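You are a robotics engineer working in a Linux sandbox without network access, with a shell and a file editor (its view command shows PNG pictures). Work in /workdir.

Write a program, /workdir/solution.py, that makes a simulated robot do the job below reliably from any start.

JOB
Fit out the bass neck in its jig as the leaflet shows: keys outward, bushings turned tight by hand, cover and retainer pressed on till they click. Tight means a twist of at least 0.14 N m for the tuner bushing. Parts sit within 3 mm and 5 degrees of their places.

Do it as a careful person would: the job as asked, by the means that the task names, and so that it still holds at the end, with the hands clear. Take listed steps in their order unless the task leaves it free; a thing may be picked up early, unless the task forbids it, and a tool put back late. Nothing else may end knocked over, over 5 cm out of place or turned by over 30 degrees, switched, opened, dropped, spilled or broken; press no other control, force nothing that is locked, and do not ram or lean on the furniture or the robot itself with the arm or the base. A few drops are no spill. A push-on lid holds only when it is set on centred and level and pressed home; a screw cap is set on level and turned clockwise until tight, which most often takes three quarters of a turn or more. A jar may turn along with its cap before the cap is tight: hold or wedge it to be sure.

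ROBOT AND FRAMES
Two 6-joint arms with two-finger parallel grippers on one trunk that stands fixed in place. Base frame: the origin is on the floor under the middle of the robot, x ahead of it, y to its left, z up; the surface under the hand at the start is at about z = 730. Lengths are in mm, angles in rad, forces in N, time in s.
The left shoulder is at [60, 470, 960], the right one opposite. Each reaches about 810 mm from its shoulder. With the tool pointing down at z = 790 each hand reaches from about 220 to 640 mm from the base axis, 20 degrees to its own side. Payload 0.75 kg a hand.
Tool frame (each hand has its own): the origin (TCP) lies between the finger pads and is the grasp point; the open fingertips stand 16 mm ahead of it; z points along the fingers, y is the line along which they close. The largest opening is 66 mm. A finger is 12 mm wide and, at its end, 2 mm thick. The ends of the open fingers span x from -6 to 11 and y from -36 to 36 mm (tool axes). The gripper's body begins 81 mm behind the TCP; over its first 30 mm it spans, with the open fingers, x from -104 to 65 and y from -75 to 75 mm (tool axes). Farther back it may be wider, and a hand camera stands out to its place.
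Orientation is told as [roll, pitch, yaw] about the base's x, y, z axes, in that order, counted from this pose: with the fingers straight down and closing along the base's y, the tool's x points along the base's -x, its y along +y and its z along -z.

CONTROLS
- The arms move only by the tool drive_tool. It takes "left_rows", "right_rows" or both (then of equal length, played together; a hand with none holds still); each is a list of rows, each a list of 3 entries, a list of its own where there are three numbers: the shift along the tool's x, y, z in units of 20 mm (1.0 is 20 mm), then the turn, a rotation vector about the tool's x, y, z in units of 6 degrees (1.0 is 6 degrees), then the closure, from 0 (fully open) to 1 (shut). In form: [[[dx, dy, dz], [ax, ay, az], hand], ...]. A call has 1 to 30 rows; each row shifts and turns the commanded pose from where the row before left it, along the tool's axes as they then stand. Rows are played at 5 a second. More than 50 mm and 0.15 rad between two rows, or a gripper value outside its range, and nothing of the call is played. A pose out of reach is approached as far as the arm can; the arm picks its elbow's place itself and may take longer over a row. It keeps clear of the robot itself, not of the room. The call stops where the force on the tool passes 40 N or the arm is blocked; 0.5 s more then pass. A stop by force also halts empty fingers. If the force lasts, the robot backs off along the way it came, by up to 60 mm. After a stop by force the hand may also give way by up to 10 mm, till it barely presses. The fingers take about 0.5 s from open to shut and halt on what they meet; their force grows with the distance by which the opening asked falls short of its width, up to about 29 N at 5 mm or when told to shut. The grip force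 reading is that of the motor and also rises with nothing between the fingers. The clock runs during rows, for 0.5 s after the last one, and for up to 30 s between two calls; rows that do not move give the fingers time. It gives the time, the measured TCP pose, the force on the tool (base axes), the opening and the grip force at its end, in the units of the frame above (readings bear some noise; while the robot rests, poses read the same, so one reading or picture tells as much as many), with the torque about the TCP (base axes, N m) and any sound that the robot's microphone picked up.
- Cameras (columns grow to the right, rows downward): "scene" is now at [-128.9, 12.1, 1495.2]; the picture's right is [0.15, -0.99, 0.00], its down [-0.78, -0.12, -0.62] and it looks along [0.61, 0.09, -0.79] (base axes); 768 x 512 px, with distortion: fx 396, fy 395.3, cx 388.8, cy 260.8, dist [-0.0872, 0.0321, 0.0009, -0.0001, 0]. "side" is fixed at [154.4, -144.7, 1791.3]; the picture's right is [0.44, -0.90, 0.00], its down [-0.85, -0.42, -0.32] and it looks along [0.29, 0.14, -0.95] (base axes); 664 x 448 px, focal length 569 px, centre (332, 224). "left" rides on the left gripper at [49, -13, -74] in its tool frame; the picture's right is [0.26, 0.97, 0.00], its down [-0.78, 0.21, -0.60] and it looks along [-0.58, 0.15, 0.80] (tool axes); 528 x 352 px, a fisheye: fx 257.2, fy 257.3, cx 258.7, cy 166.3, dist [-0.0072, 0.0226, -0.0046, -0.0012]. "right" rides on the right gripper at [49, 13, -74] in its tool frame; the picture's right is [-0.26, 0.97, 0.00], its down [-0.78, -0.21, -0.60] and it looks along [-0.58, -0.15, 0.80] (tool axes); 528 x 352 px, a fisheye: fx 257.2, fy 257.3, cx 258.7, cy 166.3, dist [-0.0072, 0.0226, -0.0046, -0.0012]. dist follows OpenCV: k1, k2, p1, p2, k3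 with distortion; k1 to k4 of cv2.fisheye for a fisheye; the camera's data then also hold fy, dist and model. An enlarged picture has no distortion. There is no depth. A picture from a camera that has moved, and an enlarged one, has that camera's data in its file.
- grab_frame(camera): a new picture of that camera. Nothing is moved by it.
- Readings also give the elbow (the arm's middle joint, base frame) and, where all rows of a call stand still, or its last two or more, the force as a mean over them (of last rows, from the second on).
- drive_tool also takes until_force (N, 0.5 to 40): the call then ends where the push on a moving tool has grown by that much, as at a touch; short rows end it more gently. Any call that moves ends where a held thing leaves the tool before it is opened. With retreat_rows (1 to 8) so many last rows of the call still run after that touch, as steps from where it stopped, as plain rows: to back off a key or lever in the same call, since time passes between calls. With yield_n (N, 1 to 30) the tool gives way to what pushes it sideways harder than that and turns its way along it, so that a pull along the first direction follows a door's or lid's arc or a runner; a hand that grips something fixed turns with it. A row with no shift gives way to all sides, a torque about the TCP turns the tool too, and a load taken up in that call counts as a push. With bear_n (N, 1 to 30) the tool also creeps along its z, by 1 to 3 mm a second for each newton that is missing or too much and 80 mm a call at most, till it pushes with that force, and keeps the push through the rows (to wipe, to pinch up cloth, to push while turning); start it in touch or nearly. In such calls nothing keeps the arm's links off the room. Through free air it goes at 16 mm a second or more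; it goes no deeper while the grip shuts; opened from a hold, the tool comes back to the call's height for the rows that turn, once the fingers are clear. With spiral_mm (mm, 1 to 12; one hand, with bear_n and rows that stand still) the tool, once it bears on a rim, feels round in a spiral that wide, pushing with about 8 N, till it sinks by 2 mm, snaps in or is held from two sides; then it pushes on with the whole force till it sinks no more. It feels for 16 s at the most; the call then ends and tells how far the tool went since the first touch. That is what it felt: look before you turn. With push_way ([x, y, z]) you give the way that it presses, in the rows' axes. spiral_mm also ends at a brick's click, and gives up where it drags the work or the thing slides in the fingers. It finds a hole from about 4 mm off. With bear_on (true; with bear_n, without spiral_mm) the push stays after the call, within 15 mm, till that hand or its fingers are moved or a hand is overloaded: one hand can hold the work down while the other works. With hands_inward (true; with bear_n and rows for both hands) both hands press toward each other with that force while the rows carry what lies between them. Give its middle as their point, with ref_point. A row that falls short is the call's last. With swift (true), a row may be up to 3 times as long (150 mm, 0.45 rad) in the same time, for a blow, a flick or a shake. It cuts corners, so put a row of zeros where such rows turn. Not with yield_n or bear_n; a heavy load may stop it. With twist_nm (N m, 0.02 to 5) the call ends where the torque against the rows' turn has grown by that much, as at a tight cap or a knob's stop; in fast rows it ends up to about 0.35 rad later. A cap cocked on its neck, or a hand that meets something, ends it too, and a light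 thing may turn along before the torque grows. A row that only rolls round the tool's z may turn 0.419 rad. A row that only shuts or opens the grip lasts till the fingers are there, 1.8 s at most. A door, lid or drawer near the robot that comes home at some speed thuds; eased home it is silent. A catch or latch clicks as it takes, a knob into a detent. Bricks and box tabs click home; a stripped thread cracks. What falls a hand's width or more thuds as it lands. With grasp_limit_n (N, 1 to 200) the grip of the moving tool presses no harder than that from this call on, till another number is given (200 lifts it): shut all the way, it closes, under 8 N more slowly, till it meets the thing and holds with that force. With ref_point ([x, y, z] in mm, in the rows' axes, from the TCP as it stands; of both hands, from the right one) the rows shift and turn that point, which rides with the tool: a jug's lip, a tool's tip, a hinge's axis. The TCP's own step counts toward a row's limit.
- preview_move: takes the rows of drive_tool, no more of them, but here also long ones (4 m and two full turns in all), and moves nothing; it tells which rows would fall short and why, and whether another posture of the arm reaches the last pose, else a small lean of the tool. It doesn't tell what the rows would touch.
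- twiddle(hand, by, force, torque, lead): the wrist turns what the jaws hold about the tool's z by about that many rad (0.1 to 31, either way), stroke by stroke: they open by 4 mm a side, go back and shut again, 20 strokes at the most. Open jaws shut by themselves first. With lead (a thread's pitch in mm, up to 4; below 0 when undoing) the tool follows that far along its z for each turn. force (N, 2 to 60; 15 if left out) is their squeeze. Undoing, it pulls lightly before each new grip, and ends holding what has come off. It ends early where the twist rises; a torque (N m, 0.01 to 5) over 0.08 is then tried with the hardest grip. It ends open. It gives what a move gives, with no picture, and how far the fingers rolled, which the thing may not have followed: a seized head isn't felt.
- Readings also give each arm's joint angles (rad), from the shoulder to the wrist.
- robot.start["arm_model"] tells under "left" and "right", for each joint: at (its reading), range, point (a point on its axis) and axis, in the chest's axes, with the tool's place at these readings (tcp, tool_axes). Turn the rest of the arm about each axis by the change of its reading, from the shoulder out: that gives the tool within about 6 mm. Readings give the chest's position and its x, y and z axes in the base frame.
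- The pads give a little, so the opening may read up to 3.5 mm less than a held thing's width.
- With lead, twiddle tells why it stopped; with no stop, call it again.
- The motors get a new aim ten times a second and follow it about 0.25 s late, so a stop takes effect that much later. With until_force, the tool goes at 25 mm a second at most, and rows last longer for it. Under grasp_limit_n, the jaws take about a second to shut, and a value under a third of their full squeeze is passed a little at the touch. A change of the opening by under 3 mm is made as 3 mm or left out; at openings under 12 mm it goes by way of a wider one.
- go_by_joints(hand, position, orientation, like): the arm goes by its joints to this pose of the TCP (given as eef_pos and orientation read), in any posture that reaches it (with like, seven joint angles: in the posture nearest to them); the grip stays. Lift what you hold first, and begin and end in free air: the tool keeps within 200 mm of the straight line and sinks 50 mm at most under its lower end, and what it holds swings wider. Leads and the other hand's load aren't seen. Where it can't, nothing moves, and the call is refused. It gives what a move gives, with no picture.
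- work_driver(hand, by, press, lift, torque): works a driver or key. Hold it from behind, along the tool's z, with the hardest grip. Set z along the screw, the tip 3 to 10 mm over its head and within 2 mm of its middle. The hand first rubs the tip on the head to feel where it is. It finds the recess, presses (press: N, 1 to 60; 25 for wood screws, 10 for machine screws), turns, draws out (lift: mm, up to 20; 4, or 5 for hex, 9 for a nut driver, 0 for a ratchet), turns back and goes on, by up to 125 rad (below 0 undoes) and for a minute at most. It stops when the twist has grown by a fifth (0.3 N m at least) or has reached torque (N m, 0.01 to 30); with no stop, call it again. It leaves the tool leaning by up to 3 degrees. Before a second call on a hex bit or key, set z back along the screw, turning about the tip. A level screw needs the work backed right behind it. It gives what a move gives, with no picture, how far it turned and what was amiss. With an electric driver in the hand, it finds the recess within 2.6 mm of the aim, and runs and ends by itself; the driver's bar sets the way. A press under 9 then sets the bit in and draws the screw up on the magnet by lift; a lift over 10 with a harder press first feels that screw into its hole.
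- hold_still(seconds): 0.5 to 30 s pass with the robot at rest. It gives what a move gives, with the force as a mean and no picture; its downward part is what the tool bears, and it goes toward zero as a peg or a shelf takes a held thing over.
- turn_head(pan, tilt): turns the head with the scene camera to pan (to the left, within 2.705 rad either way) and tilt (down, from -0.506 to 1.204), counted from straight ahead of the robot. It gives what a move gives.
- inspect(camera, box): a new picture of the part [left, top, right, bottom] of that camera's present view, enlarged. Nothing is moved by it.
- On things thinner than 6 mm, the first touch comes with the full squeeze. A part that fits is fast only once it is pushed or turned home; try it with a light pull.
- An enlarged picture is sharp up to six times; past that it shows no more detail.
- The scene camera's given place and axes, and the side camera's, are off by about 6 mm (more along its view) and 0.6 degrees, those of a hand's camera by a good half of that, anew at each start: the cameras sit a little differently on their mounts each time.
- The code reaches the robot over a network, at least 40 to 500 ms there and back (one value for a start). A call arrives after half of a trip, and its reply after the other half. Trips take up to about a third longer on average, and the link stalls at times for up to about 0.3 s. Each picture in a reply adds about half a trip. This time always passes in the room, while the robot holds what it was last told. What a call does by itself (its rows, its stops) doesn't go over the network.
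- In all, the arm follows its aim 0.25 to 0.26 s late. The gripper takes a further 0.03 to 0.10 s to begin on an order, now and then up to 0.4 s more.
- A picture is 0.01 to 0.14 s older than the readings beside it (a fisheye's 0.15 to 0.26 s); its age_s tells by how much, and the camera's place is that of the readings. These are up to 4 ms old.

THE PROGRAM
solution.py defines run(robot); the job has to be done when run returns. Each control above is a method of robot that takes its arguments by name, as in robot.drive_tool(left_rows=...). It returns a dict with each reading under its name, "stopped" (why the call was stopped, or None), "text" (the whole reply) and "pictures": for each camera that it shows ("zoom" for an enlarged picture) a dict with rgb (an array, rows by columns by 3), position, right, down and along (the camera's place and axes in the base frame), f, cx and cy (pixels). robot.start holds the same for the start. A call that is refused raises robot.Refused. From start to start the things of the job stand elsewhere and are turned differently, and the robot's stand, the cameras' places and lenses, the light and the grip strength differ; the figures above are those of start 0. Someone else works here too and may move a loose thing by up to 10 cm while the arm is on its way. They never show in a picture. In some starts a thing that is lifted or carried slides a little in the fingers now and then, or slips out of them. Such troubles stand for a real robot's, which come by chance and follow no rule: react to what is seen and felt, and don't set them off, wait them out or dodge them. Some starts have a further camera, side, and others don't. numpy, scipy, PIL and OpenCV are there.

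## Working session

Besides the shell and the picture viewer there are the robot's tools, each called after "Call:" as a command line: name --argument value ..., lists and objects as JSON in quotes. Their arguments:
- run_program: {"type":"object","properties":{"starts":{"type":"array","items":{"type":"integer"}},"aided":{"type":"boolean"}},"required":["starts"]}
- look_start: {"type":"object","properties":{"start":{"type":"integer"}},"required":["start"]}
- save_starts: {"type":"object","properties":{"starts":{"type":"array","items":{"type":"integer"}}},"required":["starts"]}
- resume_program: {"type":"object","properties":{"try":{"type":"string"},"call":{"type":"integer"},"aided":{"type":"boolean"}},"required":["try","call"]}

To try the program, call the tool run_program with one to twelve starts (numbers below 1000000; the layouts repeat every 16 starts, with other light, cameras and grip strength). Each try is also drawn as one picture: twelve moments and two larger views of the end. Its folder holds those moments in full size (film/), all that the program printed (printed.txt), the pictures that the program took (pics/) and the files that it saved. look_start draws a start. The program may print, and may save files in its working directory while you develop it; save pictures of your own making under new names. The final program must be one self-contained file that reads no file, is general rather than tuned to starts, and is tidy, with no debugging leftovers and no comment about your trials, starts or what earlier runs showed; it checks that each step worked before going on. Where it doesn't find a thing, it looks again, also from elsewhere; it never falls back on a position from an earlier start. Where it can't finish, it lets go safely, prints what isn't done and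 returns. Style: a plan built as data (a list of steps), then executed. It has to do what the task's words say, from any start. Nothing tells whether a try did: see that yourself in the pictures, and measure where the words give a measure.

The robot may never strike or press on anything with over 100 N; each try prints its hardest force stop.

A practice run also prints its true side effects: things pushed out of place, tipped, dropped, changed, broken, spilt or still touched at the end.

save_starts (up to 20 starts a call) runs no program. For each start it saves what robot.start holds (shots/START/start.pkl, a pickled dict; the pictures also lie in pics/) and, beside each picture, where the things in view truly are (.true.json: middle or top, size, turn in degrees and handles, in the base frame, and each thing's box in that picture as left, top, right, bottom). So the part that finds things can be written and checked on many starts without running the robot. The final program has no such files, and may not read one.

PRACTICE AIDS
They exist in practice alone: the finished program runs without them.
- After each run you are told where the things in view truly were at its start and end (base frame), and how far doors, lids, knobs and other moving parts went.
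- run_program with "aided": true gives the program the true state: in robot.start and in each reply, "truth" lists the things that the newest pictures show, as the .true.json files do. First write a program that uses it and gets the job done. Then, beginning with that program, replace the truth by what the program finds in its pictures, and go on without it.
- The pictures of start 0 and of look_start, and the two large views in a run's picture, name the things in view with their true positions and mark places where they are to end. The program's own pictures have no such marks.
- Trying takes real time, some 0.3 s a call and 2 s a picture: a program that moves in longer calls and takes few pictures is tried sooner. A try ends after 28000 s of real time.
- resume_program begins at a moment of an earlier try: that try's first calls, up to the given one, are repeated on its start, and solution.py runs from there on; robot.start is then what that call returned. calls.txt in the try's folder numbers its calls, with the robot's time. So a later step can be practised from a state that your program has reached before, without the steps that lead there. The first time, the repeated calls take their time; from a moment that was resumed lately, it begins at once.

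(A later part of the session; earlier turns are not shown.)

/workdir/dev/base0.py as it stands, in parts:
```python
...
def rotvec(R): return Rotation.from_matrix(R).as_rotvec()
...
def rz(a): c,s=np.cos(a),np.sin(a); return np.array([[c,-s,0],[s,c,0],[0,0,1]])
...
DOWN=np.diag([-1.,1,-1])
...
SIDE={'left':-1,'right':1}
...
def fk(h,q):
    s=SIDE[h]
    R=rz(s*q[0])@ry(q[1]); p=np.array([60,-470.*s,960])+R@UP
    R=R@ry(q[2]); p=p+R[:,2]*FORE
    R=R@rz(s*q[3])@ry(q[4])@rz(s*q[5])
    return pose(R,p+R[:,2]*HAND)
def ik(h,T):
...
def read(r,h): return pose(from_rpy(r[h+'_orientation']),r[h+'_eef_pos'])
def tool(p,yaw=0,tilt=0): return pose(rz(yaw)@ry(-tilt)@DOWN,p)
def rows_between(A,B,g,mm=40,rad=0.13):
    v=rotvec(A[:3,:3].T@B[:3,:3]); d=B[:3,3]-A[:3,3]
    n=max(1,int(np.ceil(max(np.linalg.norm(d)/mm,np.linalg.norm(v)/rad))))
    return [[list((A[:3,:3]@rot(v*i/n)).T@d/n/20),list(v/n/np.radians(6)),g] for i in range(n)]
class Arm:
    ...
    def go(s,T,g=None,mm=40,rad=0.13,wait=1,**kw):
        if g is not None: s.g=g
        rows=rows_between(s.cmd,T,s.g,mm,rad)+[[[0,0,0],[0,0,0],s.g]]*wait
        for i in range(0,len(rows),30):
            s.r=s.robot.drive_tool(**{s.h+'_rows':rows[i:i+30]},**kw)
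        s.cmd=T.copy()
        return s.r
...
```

Call:
run_program --starts '[0]'

```text
start 0: the program ran to its end; ended at 69 s after 50 calls; force stops 0; side effects: none; picture: runs/006_start0/film.png
truly, at the start (base frame, mm): bass neck middle [394.0, 95.0, 753.0], turned -90.0 degrees; bass tuner middle [655.0, 357.0, 766.0], turned 12.0 degrees; tuner washer middle [466.0, 325.0, 749.0], turned -90.0 degrees; bass tuner middle [715.0, 378.0, 766.0], turned 179.0 degrees; tuner washer middle [466.0, 269.0, 749.0], turned -90.0 degrees; bass tuner middle [640.0, 266.0, 766.0], turned -90.0 degrees; tuner washer middle [466.0, 213.0, 749.0], turned -90.0 degrees; bass tuner middle [640.0, 204.0, 766.0], turned -90.0 degrees; tuner washer middle [466.0, 157.0, 749.0], turned -90.0 degrees; bass tuner middle [734.0, 161.0, 766.0], turned -28.0 degrees; tuner washer middle [466.0, 101.0, 749.0], turned -90.0 degrees; bone nut middle [413.0, -348.0, 744.0], turned -146.0 degrees; tuner bushing middle [484.0, -267.0, 748.0], turned 60.0 degrees; tuner bushing middle [523.0, -368.0, 748.0], turned -17.0 degrees; tuner bushing middle [578.0, -268.0, 748.0], turned 41.0 degrees; tuner bushing middle [605.0, -406.0, 738.0], turned -160.0 degrees
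truly, at the end (base frame, mm): bass neck middle [394.0, 95.0, 753.0], turned -90.0 degrees; bass tuner middle [655.0, 357.0, 766.0], turned 12.0 degrees; tuner washer middle [466.0, 325.0, 749.0], turned -90.0 degrees; bass tuner middle [715.0, 378.0, 766.0], turned 179.0 degrees; tuner washer middle [466.0, 269.0, 749.0], turned -90.0 degrees; bass tuner middle [640.0, 266.0, 766.0], turned -90.0 degrees; tuner washer middle [466.0, 213.0, 749.0], turned -90.0 degrees; bass tuner middle [640.0, 204.0, 766.0], turned -90.0 degrees; tuner washer middle [466.0, 157.0, 749.0], turned -90.0 degrees; bass tuner middle [734.0, 161.0, 766.0], turned -28.0 degrees; tuner washer middle [466.0, 101.0, 749.0], turned -90.0 degrees; bone nut middle [413.0, -348.0, 744.0], turned -146.0 degrees; tuner bushing middle [484.0, -267.0, 748.0], turned 60.0 degrees; tuner bushing middle [523.0, -368.0, 748.0], turned -17.0 degrees; tuner bushing middle [578.0, -268.0, 748.0], turned 41.0 degrees; tuner bushing middle [605.0, -406.0, 738.0], turned -160.0 degrees
cmd [-1.1  3.  -3.3] dq mrad [  3.5  12.2 -10.9   8.6   8.3  -0.9] F [4.8 2.2 0.3] [-0.11  0.13  0.02]
ax1 -2 [-0.1 -2.8 -2. ] t 46.9 p-cmd [-1.2  2.2 -5.3] dq mrad [  2.1  16.5 -11.7   9.2   9.9  -2.6] F [ 5.6  3.2 -0.2] [-0.13  0.1   0.02]
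ax1 -2 [ 0.1 -2.8 -1.4] t 48.2 p-cmd [-1.1  1.4 -6.7] dq mrad [ 0.6 17.7 -8.6  9.3  5.5 -3.1] F [ 6.4  4.  -1.1] [-0.11  0.15 -0.01]
ax1  4 [-0.4  0.3  0. ] t 49.5 p-cmd [-1.5 -2.3 -6.7] dq mrad [ -6.4  11.8   1.6  13.7   3.  -12.7] F [ 1.8 -1.3 -1.7] [-0.01  0.05 -0.02]
ax2  1 [0.  0.6 0.3] t 50.8 p-cmd [-1.5 -1.7 -7.4] dq mrad [ -5.3  12.8   2.8  13.3  -1.1 -11.4] F [-0.4 -1.3 -1.6] [ 0.08 -0.12  0.02]
ax2  1 [-0.3  0.7  0.2] t 52.1 p-cmd [-1.8 -1.  -8.2] dq mrad [-3.7 14.3  3.  12.9 -2.9 -9.5] F [ 1.4  0.4 -1.4] [ 0.02 -0.06  0.01]
ax2  1 [-0.5 -0.2  0.2] t 53.4 p-cmd [-2.3 -1.2 -9. ] dq mrad [-3.6 15.   4.5 13.  -3.1 -9.4] F [-1.3 -1.1 -2.4] [ 0.06 -0.16  0.01]
ax2  1 [-0.1 -0.1  0.4] t 54.8 p-cmd [-2.4 -1.3 -9.6] dq mrad [-3.6 16.   4.8 12.8 -3.4 -8.3] F [ 0.2 -0.3 -2.1] [ 0.1  -0.1   0.03]
ax2  2 [-1.  -0.5  0. ] t 56.2 p-cmd [ -3.4  -1.8 -11.6] dq mrad [-2.8 19.5  5.1 10.7 -0.1 -7.1] F [-3.7 -1.4 -2.4] [ 0.07 -0.12  0.03]
ax2  2 [-0.5 -0.4  0.6] t 57.5 p-cmd [ -3.9  -2.2 -13. ] dq mrad [-3.  21.8  5.7 11.   1.  -7.4] F [-2.5 -2.7 -2.5] [ 0.08 -0.12  0.04]
ax2 -1 [0.4 0.3 0.5] t 58.8 p-cmd [ -3.5  -1.9 -11.5] dq mrad [-2.9 19.9  3.7 10.8  2.9 -7.2] F [ 0.  -0.1 -1.5] [-0.03  0.05 -0.02]
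ax2 -1 [0.1 0.3 0.6] t 60.1 p-cmd [-3.4 -1.6 -9.9] dq mrad [-2.5 17.7  1.9 10.9  6.  -8. ] F [ 0.6 -0.3 -1. ] [-0.06  0.09  0.01]
ax2 -1 [0.4 0.3 0.4] t 61.4 p-cmd [-3.  -1.3 -8.5] dq mrad [-2.4 16.  -0.  10.8  7.6 -7.8] F [ 0.4  0.1 -1. ] [-0.11  0.14  0.  ]
ax2 -1 [0.  0.1 0.4] t 62.7 p-cmd [-3.  -1.2 -7.1] dq mrad [ -3.   12.8   0.6  13.4   8.  -10. ] F [ 0.4  0.4 -1. ] [-0.07  0.16  0.  ]
ax2 -2 [1.2 0.6 0.3] t 64.1 p-cmd [-1.8 -0.6 -4.8] dq mrad [ -3.1  10.7  -3.5  13.1   9.3 -10.1] F [ 1.3 -0.1  0.7] [-0.05  0.12 -0.01]
ax2 -2 [0.9 0.7 0.1] t 65.3 p-cmd [-0.9  0.1 -2.7] dq mrad [-2.8  8.2 -6.2 12.8  9.5 -9.6] F [0.9 2.2 0.2] [-0.12  0.08  0.  ]
ax2 -2 [1.  0.8 0.3] t 66.7 p-cmd [ 0.1  0.9 -0.4] dq mrad [-2.3  4.7 -7.6 12.2  7.4 -8.9] F [1.8 0.6 0.3] [-0.04  0.13  0.01]
ax2 -2 [ 0.8  0.4 -0.2] t 68.0 p-cmd [0.9 1.3 1.4] dq mrad [-2.   2.5 -9.8 10.6  7.9 -7.7] F [0.8 0.  1.7] [-0.08  0.11 -0.03]
ax2  4 [-0.5 -0.2 -0.1] t 69.3 p-cmd [ 0.4  1.1 -2.7] dq mrad [-2.1  8.3 -5.2 11.7 -0.7 -7.4] F [ 0.8 -0.3 -0.4] [ 0.08 -0.12  0.01]
```

```bash
cd /workdir; head -c 2000 runs/006_start0/printed.txt; echo ...; sed -n 20,60p runs/006_start0/printed.txt; ls runs/006_start0/pics | head -20
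```

```text
/workdir/runs/006_start0 True 2
start t 0.0 p-cmd [0. 0. 0.] dq mrad [0. 0. 0. 0. 0. 0.] F [ 0.  -0.8  0. ] [ 0.01 -0.01  0.  ]
['stopped', 'text', 't', 'left_eef_pos', 'left_orientation', 'left_ft_force', 'left_moment', 'left_gripper_width', 'left_finger_force', 'left_joint angles', 'left_elbow', 'right_eef_pos', 'right_orientation', 'right_ft_force', 'right_moment', 'right_gripper_width', 'right_finger_force', 'right_joint angles', 'right_elbow', "right joints allow a turn about the tool's z of", 'chest position', 'chest axes', 'head pan, tilt', 'pictures'] []
t: 2.2
left_eef_pos: [369.2, 195.4, 985.9]
left_orientation: [0.004, 0.009, 0.0]
left_ft_force: [-1.6, 1.0, -1.3]
left_moment: [-0.01, -0.07, 0.02]
left_gripper_width: 65.9
left_finger_force: 0.0
left_joint angles: [0.724, 0.209, 0.0, 1.548, 0.003, 1.395, 0.723]
left_elbow: [150.0, 390.0, 1241.0]
right_eef_pos: [497.2, -202.0, 850.7]
right_orientation: [0.007, -0.19, 0.499]
right_ft_force: [-7.4, -3.5, 0.8]
right_moment: [-0.12, 0.1, -0.01]
right_gripper_width: 65.9
right_finger_force: 0.1
right_joint angles: [0.552, 0.553, 0.0, 1.492, -0.003, 0.906, 0.052]
right_elbow: [237.0, -361.0, 1184.0]
right joints allow a turn about the tool's z of: [2.967, -2.967]
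chest position: [0.0, 0.0, 960.0]
chest axes: [[1.0, 0.0, 0.0], [0.0, 1.0, 0.0], [0.0, 0.0, 1.0]]
head pan, tilt: [0.154, 0.902]
moved t 2.2 p-cmd [-2.8 -2.   0.7] dq mrad [-3.6 -6.4  7.3 10.3  8.6 -8.8] F [-7.4 -3.5  0.8] [-0.12  0.1  -0.01]
zero t 3.5 p-cmd [-2.3 -1.7  0.9] dq mrad [-3.5 -6.   6.1 10.1  7.4 -8.7] F [-6.3 -3.9  0.4] [-0.11  0.08  0.02]
zero t 4.8 p-cmd [-1.9 -1.5  1.2] dq mrad [-3.6 -6.2  5.6 10.   6.1 -8.7] F [-5.1 -3.4  0.4] [-0.15  0.13 -0.02]
zero t 6.1 p-cmd [-1.6 -1.4  1.4] dq mrad [-3.7 -5.5  3.8 10.   7.3 -8.9] F [-6.4 -2.6  1.4] [-0.07  0.12  0.05]
hold t 10.0 p-cmd [-0.6 -1.1  1.4] dq mrad [-4.1 -3.  -0.6  9.6  8.2 -7. ] F [-3.9 -2.9  1. ] [-0.09  0.08 -0.02]
ax0  1 [0.8 0.4 0.5] t 11.3 p-cmd [-0.8 -0.7  1.9] dq mrad [-3.1 -5.8...
right_elbow: [237.0, -361.0, 1184.0]
right joints allow a turn about the tool's z of: [2.967, -2.967]
chest position: [0.0, 0.0, 960.0]
chest axes: [[1.0, 0.0, 0.0], [0.0, 1.0, 0.0], [0.0, 0.0, 1.0]]
head pan, tilt: [0.154, 0.902]
moved t 2.2 p-cmd [-2.8 -2.   0.7] dq mrad [-3.6 -6.4  7.3 10.3  8.6 -8.8] F [-7.4 -3.5  0.8] [-0.12  0.1  -0.01]
zero t 3.5 p-cmd [-2.3 -1.7  0.9] dq mrad [-3.5 -6.   6.1 10.1  7.4 -8.7] F [-6.3 -3.9  0.4] [-0.11  0.08  0.02]
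zero t 4.8 p-cmd [-1.9 -1.5  1.2] dq mrad [-3.6 -6.2  5.6 10.   6.1 -8.7] F [-5.1 -3.4  0.4] [-0.15  0.13 -0.02]
zero t 6.1 p-cmd [-1.6 -1.4  1.4] dq mrad [-3.7 -5.5  3.8 10.   7.3 -8.9] F [-6.4 -2.6  1.4] [-0.07  0.12  0.05]
hold t 10.0 p-cmd [-0.6 -1.1  1.4] dq mrad [-4.1 -3.  -0.6  9.6  8.2 -7. ] F [-3.9 -2.9  1. ] [-0.09  0.08 -0.02]
ax0  1 [0.8 0.4 0.5] t 11.3 p-cmd [-0.8 -0.7  1.9] dq mrad [-3.1 -5.8  3.1  9.   3.3 -5.7] F [-7.7 -4.7  0.3] [ 0.07 -0.14 -0.01]
ax0  1 [0.3 0.1 0. ] t 12.7 p-cmd [-1.5 -0.6  1.9] dq mrad [-2.5 -7.5  6.1 10.1  1.9 -5.8] F [-6.  -3.1 -0.5] [-0.04 -0.01  0.03]
ax0  1 [1.1 0.9 0.5] t 14.0 p-cmd [-1.4  0.3  2.4] dq mrad [-1.  -7.6  4.8  9.6  1.4 -4. ] F [-7.6 -4.4  1.1] [ 0.1  -0.15  0.02]
ax0  1 [0.3 0.1 0. ] t 15.3 p-cmd [-2.1  0.4  2.4] dq mrad [-0.1 -9.3  7.8  9.3  0.1 -2.9] F [-6.8 -3.6  0.7] [ 0.06 -0.11  0.02]
ax0  2 [ 1.8  0.3 -0.7] t 16.7 p-cmd [-2.3  0.7  1.7] dq mrad [ 0.6 -7.2  6.4  9.3  1.4 -2.1] F [-8.2 -3.6 -0.7] [ 0.04 -0.18  0.01]
ax0  2 [1.7 0.6 0.6] t 18.0 p-cmd [-2.6  1.3  2.3] dq mrad [ 2.  -7.9  5.5  8.9  3.  -0.5] F [-7.2 -3.4 -0.9] [ 0.04 -0.18  0.02]
ax0 -1 [0.3 0.  0.2] t 19.3 p-cmd [-1.3  1.3  2.5] dq mrad [ 0.7 -5.9  1.4  9.1  3.1 -2. ] F [-3.5 -1.3  0.5] [ 0.   -0.07 -0.01]
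ax0 -1 [ 0.1  0.  -0.1] t 20.6 p-cmd [-0.2  1.3  2.4] dq mrad [-0.5 -2.8 -3.6  9.5  5.1 -3.4] F [-1.  0.  1.] [-0.03 -0.04  0.01]
ax0 -1 [-0.2  0.  -0.2] t 21.9 p-cmd [0.6 1.3 2.2] dq mrad [-1.4  0.6 -9.4  9.8  9.4 -4.5] F [1.8 0.6 1. ] [-0.05  0.09  0.  ]
ax0 -1 [-0.5 -0.5 -1.1] t 23.3 p-cmd [1.1 0.8 1.1] dq mrad [-2.9  2.8 -9.2 10.2  7.  -6.2] F [4.7 2.  2.4] [-0.08  0.13  0.02]
ax0 -2 [-2.2  0.3 -2.2] t 24.6 p-cmd [ 0.9  1.1 -1.1] dq mrad [ -2.7   8.8 -12.4  12.    9.1  -8.1] F [4.5 3.  1.9] [-0.06  0.16 -0.02]
ax0 -2 [-1.8 -0.4 -2.2] t 25.9 p-cmd [ 1.1  0.7 -3.3] dq mrad [ -3.7  14.2 -14.4  12.4   9.7  -8.3] F [5.2 3.2 0.9] [-0.07  0.14  0.01]
ax0 -2 [-2.8 -0.2 -3. ] t 27.2 p-cmd [ 0.3  0.5 -6.3] dq mrad [ -3.4  19.1 -12.8  12.9   8.   -9.3] F [ 6.6  3.3 -0.3] [-0.05  0.12  0.01]
ax0 -2 [-3.  -0.3 -2.7] t 28.6 p-cmd [-0.7  0.2 -9. ] dq mrad [ -2.9  23.1 -10.2  13.    6.5  -7.9] F [ 7.   4.4 -0.5] [-0.07  0.15  0.  ]
ax0  4 [0.  0.  0.2] t 29.8 p-cmd [-4.7  0.2 -8.8] dq mrad [ 1.6 12.5  7.8 11.8 -0.9 -2.7] F [-4.8 -2.2 -1.4] [ 0.02 -0.08  0.  ]
ax1  1 [1.6 1.  2.3] t 31.1 p-cmd [-3.1  0.2 -6.5] dq mrad [-0.1 11.3  1.7 12.   3.4 -4.5] F [-4.  -4.  -2.4] [ 0.11 -0.1  -0.01]
ax1  1 [0.3 0.3 0.5] t 32.5 p-cmd [-2.8 -0.5 -6. ] dq mrad [-1.7  9.1  4.1 12.3  1.2 -6.1] F [-3.3 -1.6 -1.5] [ 0.07 -0.05 -0.01]
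ax1  1 [0.1 0.2 0.4] t 33.9 p-cmd [-2.7 -1.3 -5.6] dq mrad [-3.2  7.4  5.6 12.6  1.4 -7.9] F [-4.5 -3.1 -1.8] [ 0.12 -0.07 -0.01]
ax1  1 [0.  1.7 1.3] t 35.1 p-cmd [-2.7 -0.6 -4.3] dq mrad [-2.7  5.4  4.7 14.9  2.2 -8.8] F [-5.3 -4.  -0.7] [ 0.11 -0.12 -0.04]
ax1  2 [0.4 1.7 1.1] t 36.5 p-cmd [-2.3 -0.9 -3.2] dq mrad [-3.6  2.5  6.  14.9  0.7 -9.7] F [-5.6 -3.9 -0.8] [ 0.13 -0.1   0.01]
ax1  2 [0.2 2.3 1.9] t 37.8 p-cmd [-2.1 -0.6 -1.3] dq mrad [-2.8 -0.5  4.6 13.1  3.1 -6.7] F [-6.6 -5.4 -0.8] [ 0.07 -0.1   0.05]
ax1 -1 [0.3 0.2 0.3] t 39.1 p-cmd [-1.8  0.6 -1. ] dq mrad [-0.9  0.7  1.6 12.4  3.  -4.6] F [-3.8 -2.6  0.2] [ 0.06 -0.03 -0.04]
ax1 -1 [0.1 0.1 0.1] t 40.4 p-cmd [-1.7  1.7 -0.9] dq mrad [ 0.9  2.6 -2.2 12.   4.9 -2.6] F [-4.4 -0.6 -0.3] [ 0.04 -0.02 -0.01]
ax1 -1 [ 0.1 -0.1  0. ] t 41.7 p-cmd [-1.6  2.6 -0.9] dq mrad [ 2.4  4.4 -5.3 11.6  6.3 -0.9] F [0.5 1.1 0.4] [ 0.    0.08 -0.05]
ax1 -1 [ 0.3 -0.6 -0.2] t 43.0 p-cmd [-1.3  3.  -1.1] dq mrad [ 3.5  6.2 -7.8  9.1  7.1  0.8] F [2.7 2.3 1.8] [-0.06  0.12  0.01]
ax1 -2 [-0.4 -2.  -1.8] t 44.3 p-cmd [-1.7  3.  -2.9] dq mrad [ 3.9  9.  -6.4  9.1  4.9  1.2] F [5.2 3.6 0.7] [-0.13  0.11 -0.01]
ax1 -2 [ 0.6 -2.  -0.4] t 45.6 p-cmd [-1.1  3.  -3.3] dq mrad [  3.5  12.2 -10.9   8.6   8.3  -0.9] F [4.8 2.2 0.3] [-0.11  0.13  0.02]
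ax1 -2 [-0.1 -2.8 -2. ] t 46.9 p-cmd [-1.2  2.2 -5.3] dq mrad [  2.1  16.5 -11.7   9.2   9.9  -2.6] F [ 5.6  3.2 -0.2] [-0.13  0.1   0.02]
ax1 -2 [ 0.1 -2.8 -1.4] t 48.2 p-cmd [-1.1  1.4 -6.7] dq mrad [ 0.6 17.7 -8.6  9.3  5.5 -3.1] F [ 6.4  4.  -1.1] [-0.11  0.15 -0.01]
ax1  4 [-0.4  0.3  0. ] t 49.5 p-cmd [-1.5 -2.3 -6.7] dq mrad [ -6.4  11.8   1.6  13.7   3.  -12.7] F [ 1.8 -1.3 -1.7] [-0.01  0.05 -0.02]
ax2  1 [0.  0.6 0.3] t 50.8 p-cmd [-1.5 -1.7 -7.4] dq mrad [ -5.3  12.8   2.8  13.3  -1.1 -11.4] F [-0.4 -1.3 -1.6] [ 0.08 -0.12  0.02]
000_left.json
000_left.png
000_right.json
000_right.png
000_scene.json
000_scene.png
000_side.json
000_side.png
```

```bash
cd /workdir; cat > solution.py <<'EOF'
exec(open('/workdir/dev/base0.py').read())
def run(robot):
    log=[]
    t0=time.time()
    for h,T in (('right',tool([540,-160,850],0.55,0.2)),('right',tool([330,-380,850],1.5,0.0))):
        if not log: a=Arm(robot,h)
        a.go(T); q0=ik(h,T)
        for d in list(range(0,40,4))+list(range(40,-40,-4))+list(range(-40,41,4)):
            q=q0+d/1000*np.array([.5,1,-1,1,1,1])
            a.go(fk(h,q)); log.append((h,a.r['t'],q,ik(h,a.T),a.r[h+'_ft_force'],a.r[h+'_moment']))
        for d in (0,):
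            a.go(fk(h,q0))
            for i in range(8):
                a.go(fk(h,q0),wait=5); log.append((h,a.r['t'],q0,ik(h,a.T),a.r[h+'_ft_force'],a.r[h+'_moment']))
    pickle.dump(log,open('log.pkl','wb'))
    print(time.time()-t0, len(log))
EOF
```

```text
(no output)
```

Call:
run_program --starts '[0]' --aided true

```text
start 0: the program ran to its end; ended at 176 s after 122 calls; force stops 0; side effects: none; picture: runs/007_start0/film.png
truly, at the start (base frame, mm): bass neck middle [394.0, 95.0, 753.0], turned -90.0 degrees; bass tuner middle [655.0, 357.0, 766.0], turned 12.0 degrees; tuner washer middle [466.0, 325.0, 749.0], turned -90.0 degrees; bass tuner middle [715.0, 378.0, 766.0], turned 179.0 degrees; tuner washer middle [466.0, 269.0, 749.0], turned -90.0 degrees; bass tuner middle [640.0, 266.0, 766.0], turned -90.0 degrees; tuner washer middle [466.0, 213.0, 749.0], turned -90.0 degrees; bass tuner middle [640.0, 204.0, 766.0], turned -90.0 degrees; tuner washer middle [466.0, 157.0, 749.0], turned -90.0 degrees; bass tuner middle [734.0, 161.0, 766.0], turned -28.0 degrees; tuner washer middle [466.0, 101.0, 749.0], turned -90.0 degrees; bone nut middle [413.0, -348.0, 744.0], turned -146.0 degrees; tuner bushing middle [484.0, -267.0, 748.0], turned 60.0 degrees; tuner bushing middle [523.0, -368.0, 748.0], turned -17.0 degrees; tuner bushing middle [578.0, -268.0, 748.0], turned 41.0 degrees; tuner bushing middle [605.0, -406.0, 738.0], turned -160.0 degrees
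truly, at the end (base frame, mm): bass neck middle [394.0, 95.0, 753.0], turned -90.0 degrees; bass tuner middle [655.0, 357.0, 766.0], turned 12.0 degrees; tuner washer middle [466.0, 325.0, 749.0], turned -90.0 degrees; bass tuner middle [715.0, 378.0, 766.0], turned 179.0 degrees; tuner washer middle [466.0, 269.0, 749.0], turned -90.0 degrees; bass tuner middle [640.0, 266.0, 766.0], turned -90.0 degrees; tuner washer middle [466.0, 213.0, 749.0], turned -90.0 degrees; bass tuner middle [640.0, 204.0, 766.0], turned -90.0 degrees; tuner washer middle [466.0, 157.0, 749.0], turned -90.0 degrees; bass tuner middle [734.0, 161.0, 766.0], turned -28.0 degrees; tuner washer middle [466.0, 101.0, 749.0], turned -90.0 degrees; bone nut middle [413.0, -348.0, 744.0], turned -146.0 degrees; tuner bushing middle [484.0, -267.0, 748.0], turned 60.0 degrees; tuner bushing middle [523.0, -368.0, 748.0], turned -17.0 degrees; tuner bushing middle [578.0, -268.0, 748.0], turned 41.0 degrees; tuner bushing middle [605.0, -406.0, 738.0], turned -160.0 degrees
52.03093433380127 118
```

```bash
cd /workdir; cat > dev/plot.py <<'EOF'
import numpy as np, cv2
COL=[(0,0,255),(0,160,0),(255,0,0),(0,160,220),(200,0,200),(160,160,0),(0,0,0)]
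def panel(series,title='',w=420,h=280,pts=True,lines=True):
    im=np.full((h,w,3),255,np.uint8)
    X=np.concatenate([np.asarray(s[0],float) for s in series]);Y=np.concatenate([np.asarray(s[1],float) for s in series])
    x0,x1,y0,y1=np.nanmin(X),np.nanmax(X),np.nanmin(Y),np.nanmax(Y)
    if x1==x0:x1+=1
    if y1==y0:y1+=1
    f=lambda x,y:(int(45+(x-x0)/(x1-x0)*(w-55)),int(h-20-(y-y0)/(y1-y0)*(h-40)))
    def ticks(a,b):
        s=10**np.floor(np.log10((b-a)/4)); s*=[k for k in(1,2,5,10) if (b-a)/(s*k)<9][0]
        return np.arange(np.ceil(a/s)*s,b+1e-9,s)
    for t in ticks(x0,x1): cv2.line(im,f(t,y0),f(t,y1),(225,)*3); cv2.putText(im,f'{t:.4g}',(f(t,y0)[0]-10,h-5),0,.35,(0,0,0))
    for t in ticks(y0,y1): cv2.line(im,f(x0,t),f(x1,t),(225,)*3); cv2.putText(im,f'{round(t,6):.4g}',(2,f(x0,t)[1]+3),0,.35,(0,0,0))
    for k,s in enumerate(series):
        P=np.array([f(x,y) for x,y in zip(s[0],s[1]) if np.isfinite(x+y)])
        if lines: cv2.polylines(im,[P],False,COL[k%7],1,cv2.LINE_AA)
        if pts:
            for p in P: cv2.circle(im,tuple(map(int,p)),2,COL[k%7],-1)
    cv2.putText(im,title,(50,13),0,.45,(0,0,0))
    return im
def grid(ims,n,path=None):
    h=max(i.shape[0] for i in ims);w=max(i.shape[1] for i in ims)
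    W=np.full((h*((len(ims)+n-1)//n),w*n,3),255,np.uint8)
    for k,i in enumerate(ims): W[k//n*h:k//n*h+i.shape[0],k%n*w:k%n*w+i.shape[1]]=i
    if path: cv2.imwrite(path,W)
    return W
EOF
cat runs/007_start0/printed.txt; cat > /tmp/a.py <<'EOF'
exec(open('/workdir/dev/base0.py').read()); exec(open('/workdir/dev/plot.py').read())
log=pickle.load(open('/workdir/runs/007_start0/log.pkl','rb'))
n=len(log)//2; ims=[]
def jac(h,q):
    T=fk(h,q); J=np.zeros((6,6))
    for j in range(6):
        d=q.copy(); d[j]+=1e-5; U=fk(h,d); J[:3,j]=(U[:3,3]-T[:3,3])/1e-2; J[3:,j]=rotvec(U[:3,:3]@T[:3,:3].T)/1e-5
    return J
E=np.array([(l[3]-l[2])*1000 for l in log]); tau=np.array([jac(l[0],l[3]).T@np.r_[l[4],l[5]] for l in log])
for j in range(6):
    ims.append(panel([(np.arange(n),E[k*n:k*n+n,j]) for k in range(2)],f'q{j} - cmd mrad'))
for j in range(6):
    ims.append(panel([(E[k*n:k*n+n,j],tau[k*n:k*n+n,j]) for k in range(2)],f'tau{j} vs e',lines=False))
    print(j,[np.polyfit(E[k*n:k*n+n,j]/1000,tau[k*n:k*n+n,j],1) for k in range(2)])
grid(ims,3,'/tmp/a.png')
EOF
python3 /tmp/a.py
```

```text
52.03093433380127 118
0 [array([-11.1 ,  -0.02]), array([-8.03, -0.03])]
1 [array([-20.39,   0.57]), array([-18.79,   0.29])]
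2 [array([241.97,   0.37]), array([211.89,  -0.5 ])]
3 [array([ 9.66, -0.09]), array([25.91, -0.51])]
4 [array([-184.44,    0.62]), array([-146.91,   -0.58])]
5 [array([4.83, 0.01]), array([1.91, 0.04])]
```

View /tmp/a.png

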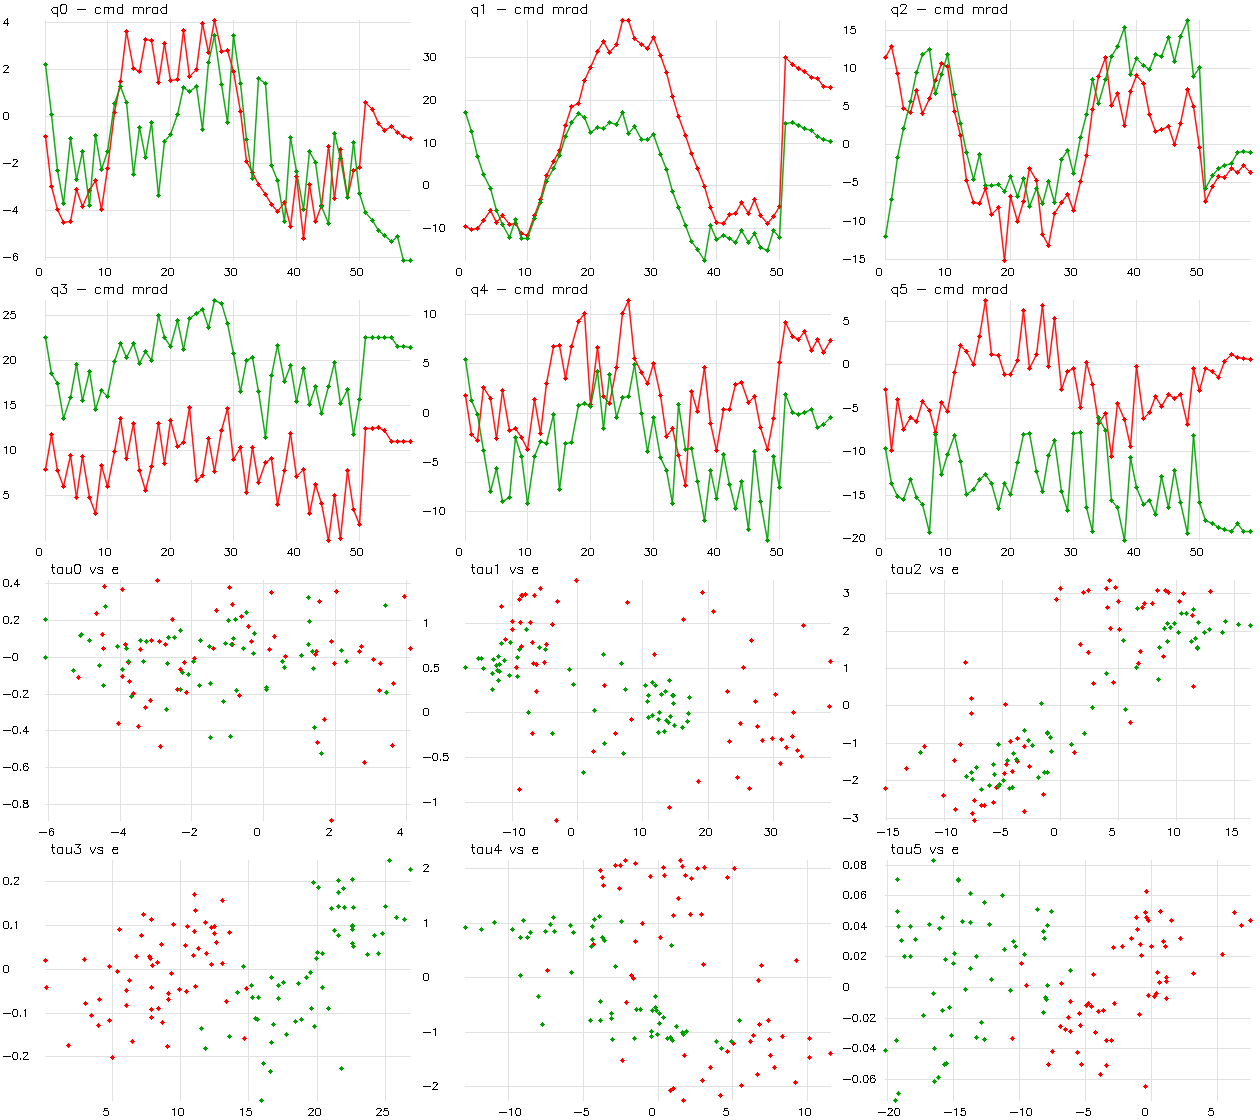

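```bash
cd /workdir; cat > /tmp/a.py <<'EOF'
exec(open('/workdir/dev/base0.py').read()); exec(open('/workdir/dev/plot.py').read())
log=pickle.load(open('/workdir/runs/007_start0/log.pkl','rb'))
Q=np.array([l[3] for l in log])*1000
for i in list(range(12,30))+list(range(51,59)): print(i,round(log[i][1]-log[i-1][1],1),np.round(Q[i]-Q[i-1],1), log[i][4], log[i][5])
EOF
python3 /tmp/a.py
```

```text
12 1.3 [-0.7 -0.5  1.  -0.4 -7.5 -0.9] [2.3, 1.7, 1.8] [-0.06, 0.16, -0.02]
13 1.3 [ 0.1  1.6 -2.  -8.5  1.2 -4.7] [-0.5, -1.3, 1.1] [0.03, 0.09, -0.03]
14 1.3 [-3.6 -0.6  1.1 -0.  -0.3 -5.5] [0.0, 0.8, 0.4] [0.0, 0.06, -0.02]
15 1.3 [-2.1 -1.5  4.  -9.3 -3.8 -0.8] [-0.9, -0.4, 0.4] [-0.03, 0.03, -0.01]
16 1.3 [-0.6  1.8  5.9 -6.2 -7.4  0.2] [7.6, 5.1, 0.2] [-0.03, 0.17, -0.03]
17 1.4 [ -2.    0.4   0.6  -1.3  -0.7 -10.3] [4.2, 2.4, 0.5] [0.0, 0.13, 0.01]
18 1.3 [-3.8 -3.4  5.   0.8 -1.5 -4.1] [-1.8, -1.1, -2.2] [0.09, -0.14, -0.03]
19 1.3 [-0.4  1.4 -2.9 -8.4 -3.1 -6.2] [6.9, 4.6, -0.2] [-0.06, 0.15, -0.04]
20 1.4 [ -3.6  -1.   12.3   0.7 -13.3  -4. ] [10.1, 5.7, -2.0] [-0.04, 0.14, -0.03]
21 1.2 [-1.9 -0.3  0.7 -6.8  1.8 -2.5] [8.1, 5.9, -1.4] [-0.08, 0.12, -0.01]
22 1.4 [ 0.1 -1.6  6.7 -3.6 -9.   1.8] [10.7, 6.7, -1.7] [-0.05, 0.18, -0.04]
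23 1.3 [ -3.9  -6.6   8.3  -0.1  -4.7 -10.7] [9.7, 5.6, -1.2] [-0.04, 0.13, -0.04]
24 1.3 [ -1.7  -2.    2.5 -12.1  -0.3  -2.4] [5.7, 3.5, -1.6] [0.1, -0.04, 0.02]
25 1.3 [-0.1  1.6 -3.1 -3.5  1.5  1.7] [4.8, 3.8, -2.3] [0.0, 0.01, -0.04]
26 1.3 [ -3.2  -4.    2.5   0.1  -2.6 -11. ] [6.3, 4.1, -1.7] [0.01, 0.03, -0.04]
27 1.3 [-0.6 -8.3  8.2 -7.6 -9.9  1.6] [9.4, 6.0, -1.2] [-0.06, 0.15, -0.02]
28 1.3 [ -3.3  -5.4   5.5   0.5  -5.4 -12.2] [10.2, 6.5, -1.8] [-0.07, 0.11, -0.03]
29 1.3 [-1.9 -4.9  5.  -1.6 -5.2 -1.9] [9.8, 4.9, -1.2] [-0.08, 0.18, -0.02]
51 3.4 [-17.2  -5.4  32.9 -29.3 -35.9 -37.5] [8.9, 5.9, -1.6] [-0.03, 0.14, -0.04]
52 2.1 [-0.3 -1.5  1.9  0.  -1.4 -0.3] [7.4, 5.1, -1.3] [0.0, 0.09, -0.02]
53 2.1 [-0.6 -1.1  1.4  0.1 -0.3 -0.7] [6.7, 4.6, -1.8] [-0.05, 0.1, -0.03]
54 2.1 [-0.3 -0.6 -0.2 -0.3  0.8  1.9] [5.0, 3.7, -2.7] [0.0, 0.06, 0.01]
55 2.2 [ 0.2 -1.3  1.2 -1.3 -1.9  0.8] [5.0, 3.6, -2.1] [-0.01, 0.08, 0.0]
56 2.1 [-0.3 -0.4 -0.6  0.   1.  -0.3] [5.5, 3.2, -1.0] [-0.05, 0.08, -0.03]
57 2.2 [-0.2 -1.7  1.  -0.  -1.3 -0.2] [5.1, 4.0, -0.7] [0.01, 0.09, -0.04]
58 2.1 [-0.1 -0.2 -1.   0.   1.2 -0.1] [3.4, 3.0, -1.3] [-0.01, 0.05, 0.0]
```

```bash
cd /workdir; cat > solution.py <<'EOF'
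exec(open('/workdir/dev/base0.py').read())
def path(a,Ts,**kw):
    rows=[]
    for T in Ts:
        rows+=rows_between(a.cmd,T,a.g,49,0.149); a.cmd=T.copy()
    a.r=a.robot.drive_tool(**{a.h+'_rows':rows},**kw)
def run(robot):
    h='right'
    a=Arm(robot,h); a.cmd[:3,:3]=DOWN
    T0=tool([540,-160,850],0.55,0.2)
    a.go(T0)
    def rep(tag,T): print(tag,a.T[:3,3]-T[:3,3],np.round((ik(h,a.T)-ik(h,T))*1000,1))
    for k in range(10):
        T=T0.copy(); T[1,3]+=0.5*max(k-3,0)
        U=T.copy(); U[2,3]+=25; U[1,3]+=6
        path(a,[U,U,U]+[T]*3); rep('approach',T)
    for amp,per in ((np.array([8,35,20,12,12,12]),1),(np.array([8,35,20,12,12,12]),2),(np.array([4,22,10,6,6,6]),1)):
      for k in range(10):
        T=T0.copy(); T[1,3]+=0.5*max(k-3,0)
        q=ik(h,T); n=12
        path(a,[fk(h,q+amp/1000*(-1)**(i//per)*(1-i/n)) for i in range(n)]+[T]); rep(f'dither {per}',T)
    for k in range(10):
        T=T0.copy(); T[1,3]+=0.5*max(k-3,0)
        path(a,[T]*2); rep('small',T)
    for k in range(5):
        a.r=robot.hold_still(seconds=10); rep('hold',T)
EOF
```

```text
(no output)
```

Call:
run_program --starts '[0]' --aided true

```text
start 0: the program ran to its end; ended at 203 s after 56 calls; force stops 0; side effects: none; picture: runs/008_start0/film.png
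truly, at the start (base frame, mm): bass neck middle [394.0, 95.0, 753.0], turned -90.0 degrees; bass tuner middle [655.0, 357.0, 766.0], turned 12.0 degrees; tuner washer middle [466.0, 325.0, 749.0], turned -90.0 degrees; bass tuner middle [715.0, 378.0, 766.0], turned 179.0 degrees; tuner washer middle [466.0, 269.0, 749.0], turned -90.0 degrees; bass tuner middle [640.0, 266.0, 766.0], turned -90.0 degrees; tuner washer middle [466.0, 213.0, 749.0], turned -90.0 degrees; bass tuner middle [640.0, 204.0, 766.0], turned -90.0 degrees; tuner washer middle [466.0, 157.0, 749.0], turned -90.0 degrees; bass tuner middle [734.0, 161.0, 766.0], turned -28.0 degrees; tuner washer middle [466.0, 101.0, 749.0], turned -90.0 degrees; bone nut middle [413.0, -348.0, 744.0], turned -146.0 degrees; tuner bushing middle [484.0, -267.0, 748.0], turned 60.0 degrees; tuner bushing middle [523.0, -368.0, 748.0], turned -17.0 degrees; tuner bushing middle [578.0, -268.0, 748.0], turned 41.0 degrees; tuner bushing middle [605.0, -406.0, 738.0], turned -160.0 degrees
truly, at the end (base frame, mm): bass neck middle [394.0, 95.0, 753.0], turned -90.0 degrees; bass tuner middle [655.0, 357.0, 766.0], turned 12.0 degrees; tuner washer middle [466.0, 325.0, 749.0], turned -90.0 degrees; bass tuner middle [715.0, 378.0, 766.0], turned 179.0 degrees; tuner washer middle [466.0, 269.0, 749.0], turned -90.0 degrees; bass tuner middle [640.0, 266.0, 766.0], turned -90.0 degrees; tuner washer middle [466.0, 213.0, 749.0], turned -90.0 degrees; bass tuner middle [640.0, 204.0, 766.0], turned -90.0 degrees; tuner washer middle [466.0, 157.0, 749.0], turned -90.0 degrees; bass tuner middle [734.0, 161.0, 766.0], turned -28.0 degrees; tuner washer middle [466.0, 101.0, 749.0], turned -90.0 degrees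; bone nut middle [413.0, -348.0, 744.0], turned -146.0 degrees; tuner bushing middle [484.0, -267.0, 748.0], turned 60.0 degrees; tuner bushing middle [523.0, -368.0, 748.0], turned -17.0 degrees; tuner bushing middle [578.0, -268.0, 748.0], turned 41.0 degrees; tuner bushing middle [605.0, -406.0, 738.0], turned -160.0 degrees
21.3   7.9  22.8  -5.5]
dither 1 [-0.3 -1.2 -7.4] [ -3.3  21.5 -17.2   6.   17.6  -6.1]
dither 1 [ -1.9  -1.8 -10. ] [ -2.7  23.4 -12.5   6.1  18.   -5.5]
dither 1 [-1.  -1.7 -7.5] [ -1.2  20.5 -15.5  -1.2  20.   -0.6]
dither 1 [ -2.1  -0.5 -10.5] [ -0.5  24.7 -13.1   6.   15.2  -5.3]
dither 2 [ 0.4 -1.1 -5. ] [ -3.6  19.4 -21.5   5.2  22.   -8. ]
dither 2 [-1.1 -1.4 -9.1] [ -2.4  24.9 -18.4   4.6  21.4  -9.5]
dither 2 [-1.5 -0.8 -8.1] [ -1.6  21.4 -15.    6.3  18.4  -7.6]
dither 2 [-0.6 -0.6 -9.6] [ -1.5  26.  -18.2   4.1  16.1  -1.5]
dither 2 [ -1.6  -1.1 -10.8] [ -2.9  26.8 -16.1   9.1  18.1  -5.1]
dither 2 [-0.9  0.3 -7.9] [ -0.8  24.7 -21.8   7.   20.9  -6.2]
dither 2 [-0.8 -1.4 -9.1] [ -2.6  25.2 -18.9   4.4  20.6  -2.7]
dither 2 [ 2.3 -0.1 -6.4] [ -4.   27.4 -31.3   5.6  20.8  -4.7]
dither 2 [ 1.2 -0.3 -6.2] [ -3.8  23.1 -23.9   7.4  17.6  -3.4]
dither 2 [ -2.2  -1.6 -12.5] [ -2.3  28.3 -13.4   6.9  16.9  -3.5]
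dither 1 [ -1.3  -1.  -12.6] [ -2.3  34.  -23.9   6.8  23.8  -3.5]
dither 1 [ -1.3  -0.9 -13.7] [ -2.2  33.5 -18.8   7.1  16.1  -5.6]
dither 1 [ -0.7  -0.4 -11.6] [ -2.7  32.3 -23.5   9.   20.1  -4.9]
dither 1 [ -0.8  -1.5 -11.6] [ -3.3  31.8 -23.1   6.2  23.2  -6.2]
dither 1 [ -2.1  -1.6 -12.4] [ -2.2  29.9 -16.9   6.   20.9  -5. ]
dither 1 [ -1.3   0.5 -10.5] [  0.1  28.7 -20.3   6.1  17.5  -0.8]
dither 1 [-0.7 -0.3 -8.2] [ -1.   27.4 -26.3   4.2  26.8  -1. ]
dither 1 [-1.  -1.5 -9.6] [ -2.3  25.  -16.8   3.7  18.7  -4. ]
dither 1 [ 0.3  0.6 -7.6] [ -1.5  26.  -24.9   7.   18.6  -0.9]
dither 1 [-0.7 -0.6 -7.5] [ -2.7  23.  -20.    8.1  20.8 -11.4]
small [ 0.4  1.5 -8.1] [ -0.3  30.3 -31.3   7.1  22.9  -6.6]
small [ 0.2  1.2 -8.3] [ -0.6  29.3 -28.6   7.1  21.3  -6.9]
small [ 0.3  1.  -8.4] [ -1.   29.3 -28.4   7.2  20.9  -7.4]
small [ 0.2  0.8 -8.6] [ -1.2  29.5 -28.2   7.3  21.6  -7.6]
small [ 0.1  0.1 -8.6] [ -2.2  27.7 -24.9   7.5  20.   -8.7]
small [-0.1 -0.8 -8.6] [ -3.5  27.3 -24.5   7.8  23.  -10.1]
small [ 0.1 -1.1 -8.3] [ -4.1  25.5 -22.    7.9  20.3 -10.8]
small [ 0.2 -1.5 -8.1] [ -4.8  24.8 -21.2   8.1  20.3 -11.6]
small [ 0.1 -1.7 -8.1] [ -5.1  24.  -19.8   8.1  19.7 -11.8]
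small [-0.2 -1.8 -7.7] [ -4.9  22.3 -18.1   8.1  19.6 -11.6]
hold [ 1.  -0.6 -5.8] [ -4.4  23.5 -26.4   8.3  22.8 -13.2]
hold [ 1.1 -0.2 -5.6] [ -3.1  23.7 -27.5   5.8  22.6 -10.7]
hold [ 1.  -0.1 -5.7] [ -2.8  24.5 -28.6   5.7  24.  -10.5]
hold [ 0.9 -0.1 -5.9] [ -2.7  24.4 -27.8   5.7  23.3 -10.3]
hold [ 0.9 -0.1 -6. ] [ -2.7  24.5 -27.7   5.7  23.  -10.3]
```

```bash
cd /workdir; head -32 runs/008_start0/printed.txt
```

```text
approach [-1.1  3.3  5.6] [  4.6  -1.5 -17.1   4.1  21.6   5.4]
approach [-2.9  3.   2.1] [ 5.6 -0.2 -8.1  5.3 16.1  5.8]
approach [-2.6  2.3  1.9] [ 4.9 -0.4 -7.   3.1 15.3  6.2]
approach [-1.   2.5  4.6] [  3.6   0.5 -17.8   3.3  23.2   4.8]
approach [0.6 2.5 4.9] [  2.1   3.2 -23.5   3.4  23.2   4.3]
approach [-0.2  3.   5.4] [  3.3   2.5 -24.2   4.3  26.6   5. ]
approach [-1.   2.6  3.6] [  3.5   1.2 -15.6   4.3  19.2   5.2]
approach [-1.   2.   3.9] [  2.5   0.3 -15.1   4.5  20.6   4.2]
approach [-0.7  3.   5.2] [  3.9  -0.3 -18.1   3.9  21.2   6.8]
approach [-0.8  4.2  6.7] [  5.9  -1.2 -21.3   3.4  23.4   8.9]
dither 1 [-1.  -1.  -6.2] [ -2.8  18.  -14.9   7.3  18.7  -8.2]
dither 1 [-1.9 -0.3 -7.6] [  2.   18.5 -10.9  -2.   14.4   3. ]
dither 1 [-3.  -0.5 -7.1] [  0.1  17.3 -11.    6.7  20.5  -4.1]
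dither 1 [ -3.7  -1.6 -11.5] [ 0.1 22.2 -5.2  3.4 15.  -2.4]
dither 1 [ -2.2  -2.7 -10.7] [-2.4 23.  -9.4  1.6 17.5 -4. ]
dither 1 [-0.7  0.  -5.6] [ -1.7  20.3 -21.3   7.9  22.8  -5.5]
dither 1 [-0.3 -1.2 -7.4] [ -3.3  21.5 -17.2   6.   17.6  -6.1]
dither 1 [ -1.9  -1.8 -10. ] [ -2.7  23.4 -12.5   6.1  18.   -5.5]
dither 1 [-1.  -1.7 -7.5] [ -1.2  20.5 -15.5  -1.2  20.   -0.6]
dither 1 [ -2.1  -0.5 -10.5] [ -0.5  24.7 -13.1   6.   15.2  -5.3]
dither 2 [ 0.4 -1.1 -5. ] [ -3.6  19.4 -21.5   5.2  22.   -8. ]
dither 2 [-1.1 -1.4 -9.1] [ -2.4  24.9 -18.4   4.6  21.4  -9.5]
dither 2 [-1.5 -0.8 -8.1] [ -1.6  21.4 -15.    6.3  18.4  -7.6]
dither 2 [-0.6 -0.6 -9.6] [ -1.5  26.  -18.2   4.1  16.1  -1.5]
dither 2 [ -1.6  -1.1 -10.8] [ -2.9  26.8 -16.1   9.1  18.1  -5.1]
dither 2 [-0.9  0.3 -7.9] [ -0.8  24.7 -21.8   7.   20.9  -6.2]
dither 2 [-0.8 -1.4 -9.1] [ -2.6  25.2 -18.9   4.4  20.6  -2.7]
dither 2 [ 2.3 -0.1 -6.4] [ -4.   27.4 -31.3   5.6  20.8  -4.7]
dither 2 [ 1.2 -0.3 -6.2] [ -3.8  23.1 -23.9   7.4  17.6  -3.4]
dither 2 [ -2.2  -1.6 -12.5] [ -2.3  28.3 -13.4   6.9  16.9  -3.5]
dither 1 [ -1.3  -1.  -12.6] [ -2.3  34.  -23.9   6.8  23.8  -3.5]
dither 1 [ -1.3  -0.9 -13.7] [ -2.2  33.5 -18.8   7.1  16.1  -5.6]
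```

```bash
cd /workdir; cat > solution.py <<'EOF'
exec(open('/workdir/dev/base0.py').read())
def run(robot):
    log=[]; rng=np.random.default_rng(0)
    arms={h:Arm(robot,h) for h in SIDE}
    for h,T in (('right',tool([540,-160,850],0.55,0.2)),('right',tool([330,-380,850],1.5,0.0)),('left',tool([700,250,870],-0.3,0.7))):
        a=arms[h]
        a.go(T); q0=ik(h,T)
        for k in range(3):
            a.r=robot.hold_still(seconds=12); log.append((h,a.r['t'],q0,ik(h,a.T),a.r[h+'_ft_force'],a.r[h+'_moment']))
        for k in range(60):
            q=q0+rng.uniform(-1,1,6)*np.array([4,20,10,6,6,6])/1000
            a.go(fk(h,q),wait=4); log.append((h,a.r['t'],q,ik(h,a.T),a.r[h+'_ft_force'],a.r[h+'_moment']))
        a.go(T)
        for k in range(3):
            t0=time.time(); a.r=robot.hold_still(seconds=12); log.append((h,a.r['t'],q0,ik(h,a.T),a.r[h+'_ft_force'],a.r[h+'_moment']))
        print(time.time()-t0)
    pickle.dump(log,open('log.pkl','wb'))
EOF
cat > /tmp/a.py <<'EOF'
exec(open('/workdir/dev/base0.py').read()); exec(open('/workdir/dev/plot.py').read())
log=pickle.load(open('/workdir/runs/009_start0/log.pkl','rb'))
n=66; ims=[]
for k in range(3):
    L=log[k*n:k*n+n]; h=L[0][0]
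    E=np.array([(l[3]-l[2])*1000 for l in L]); Q=np.array([l[3] for l in L])*1000;C=np.array([l[2] for l in L])*1000
    a=L[0][2][0]*SIDE[h]
    W=np.array([np.r_[rz(-a)@l[4],rz(-a)@l[5]] for l in L])
    print('q',L[0][2]); 
    for i in (0,1,2,-3,-2,-1): print(E[i],W[i])
    A=np.c_[E-E[2],np.ones(n)]; c=np.linalg.lstsq(A,W,rcond=None)[0]
    np.set_printoptions(precision=3); print(c.T, (W-A@c).std(0)); np.set_printoptions(precision=2)
    for j in range(6): ims.append(panel([((C[3:63,j]-Q[2:62,j]+E[2,j]),np.diff(Q[2:63,j]))],f'dq{j} vs offset',lines=False,w=300,h=240))
grid(ims,6,'/tmp/a.png')
EOF
```

```text
(no output)
```

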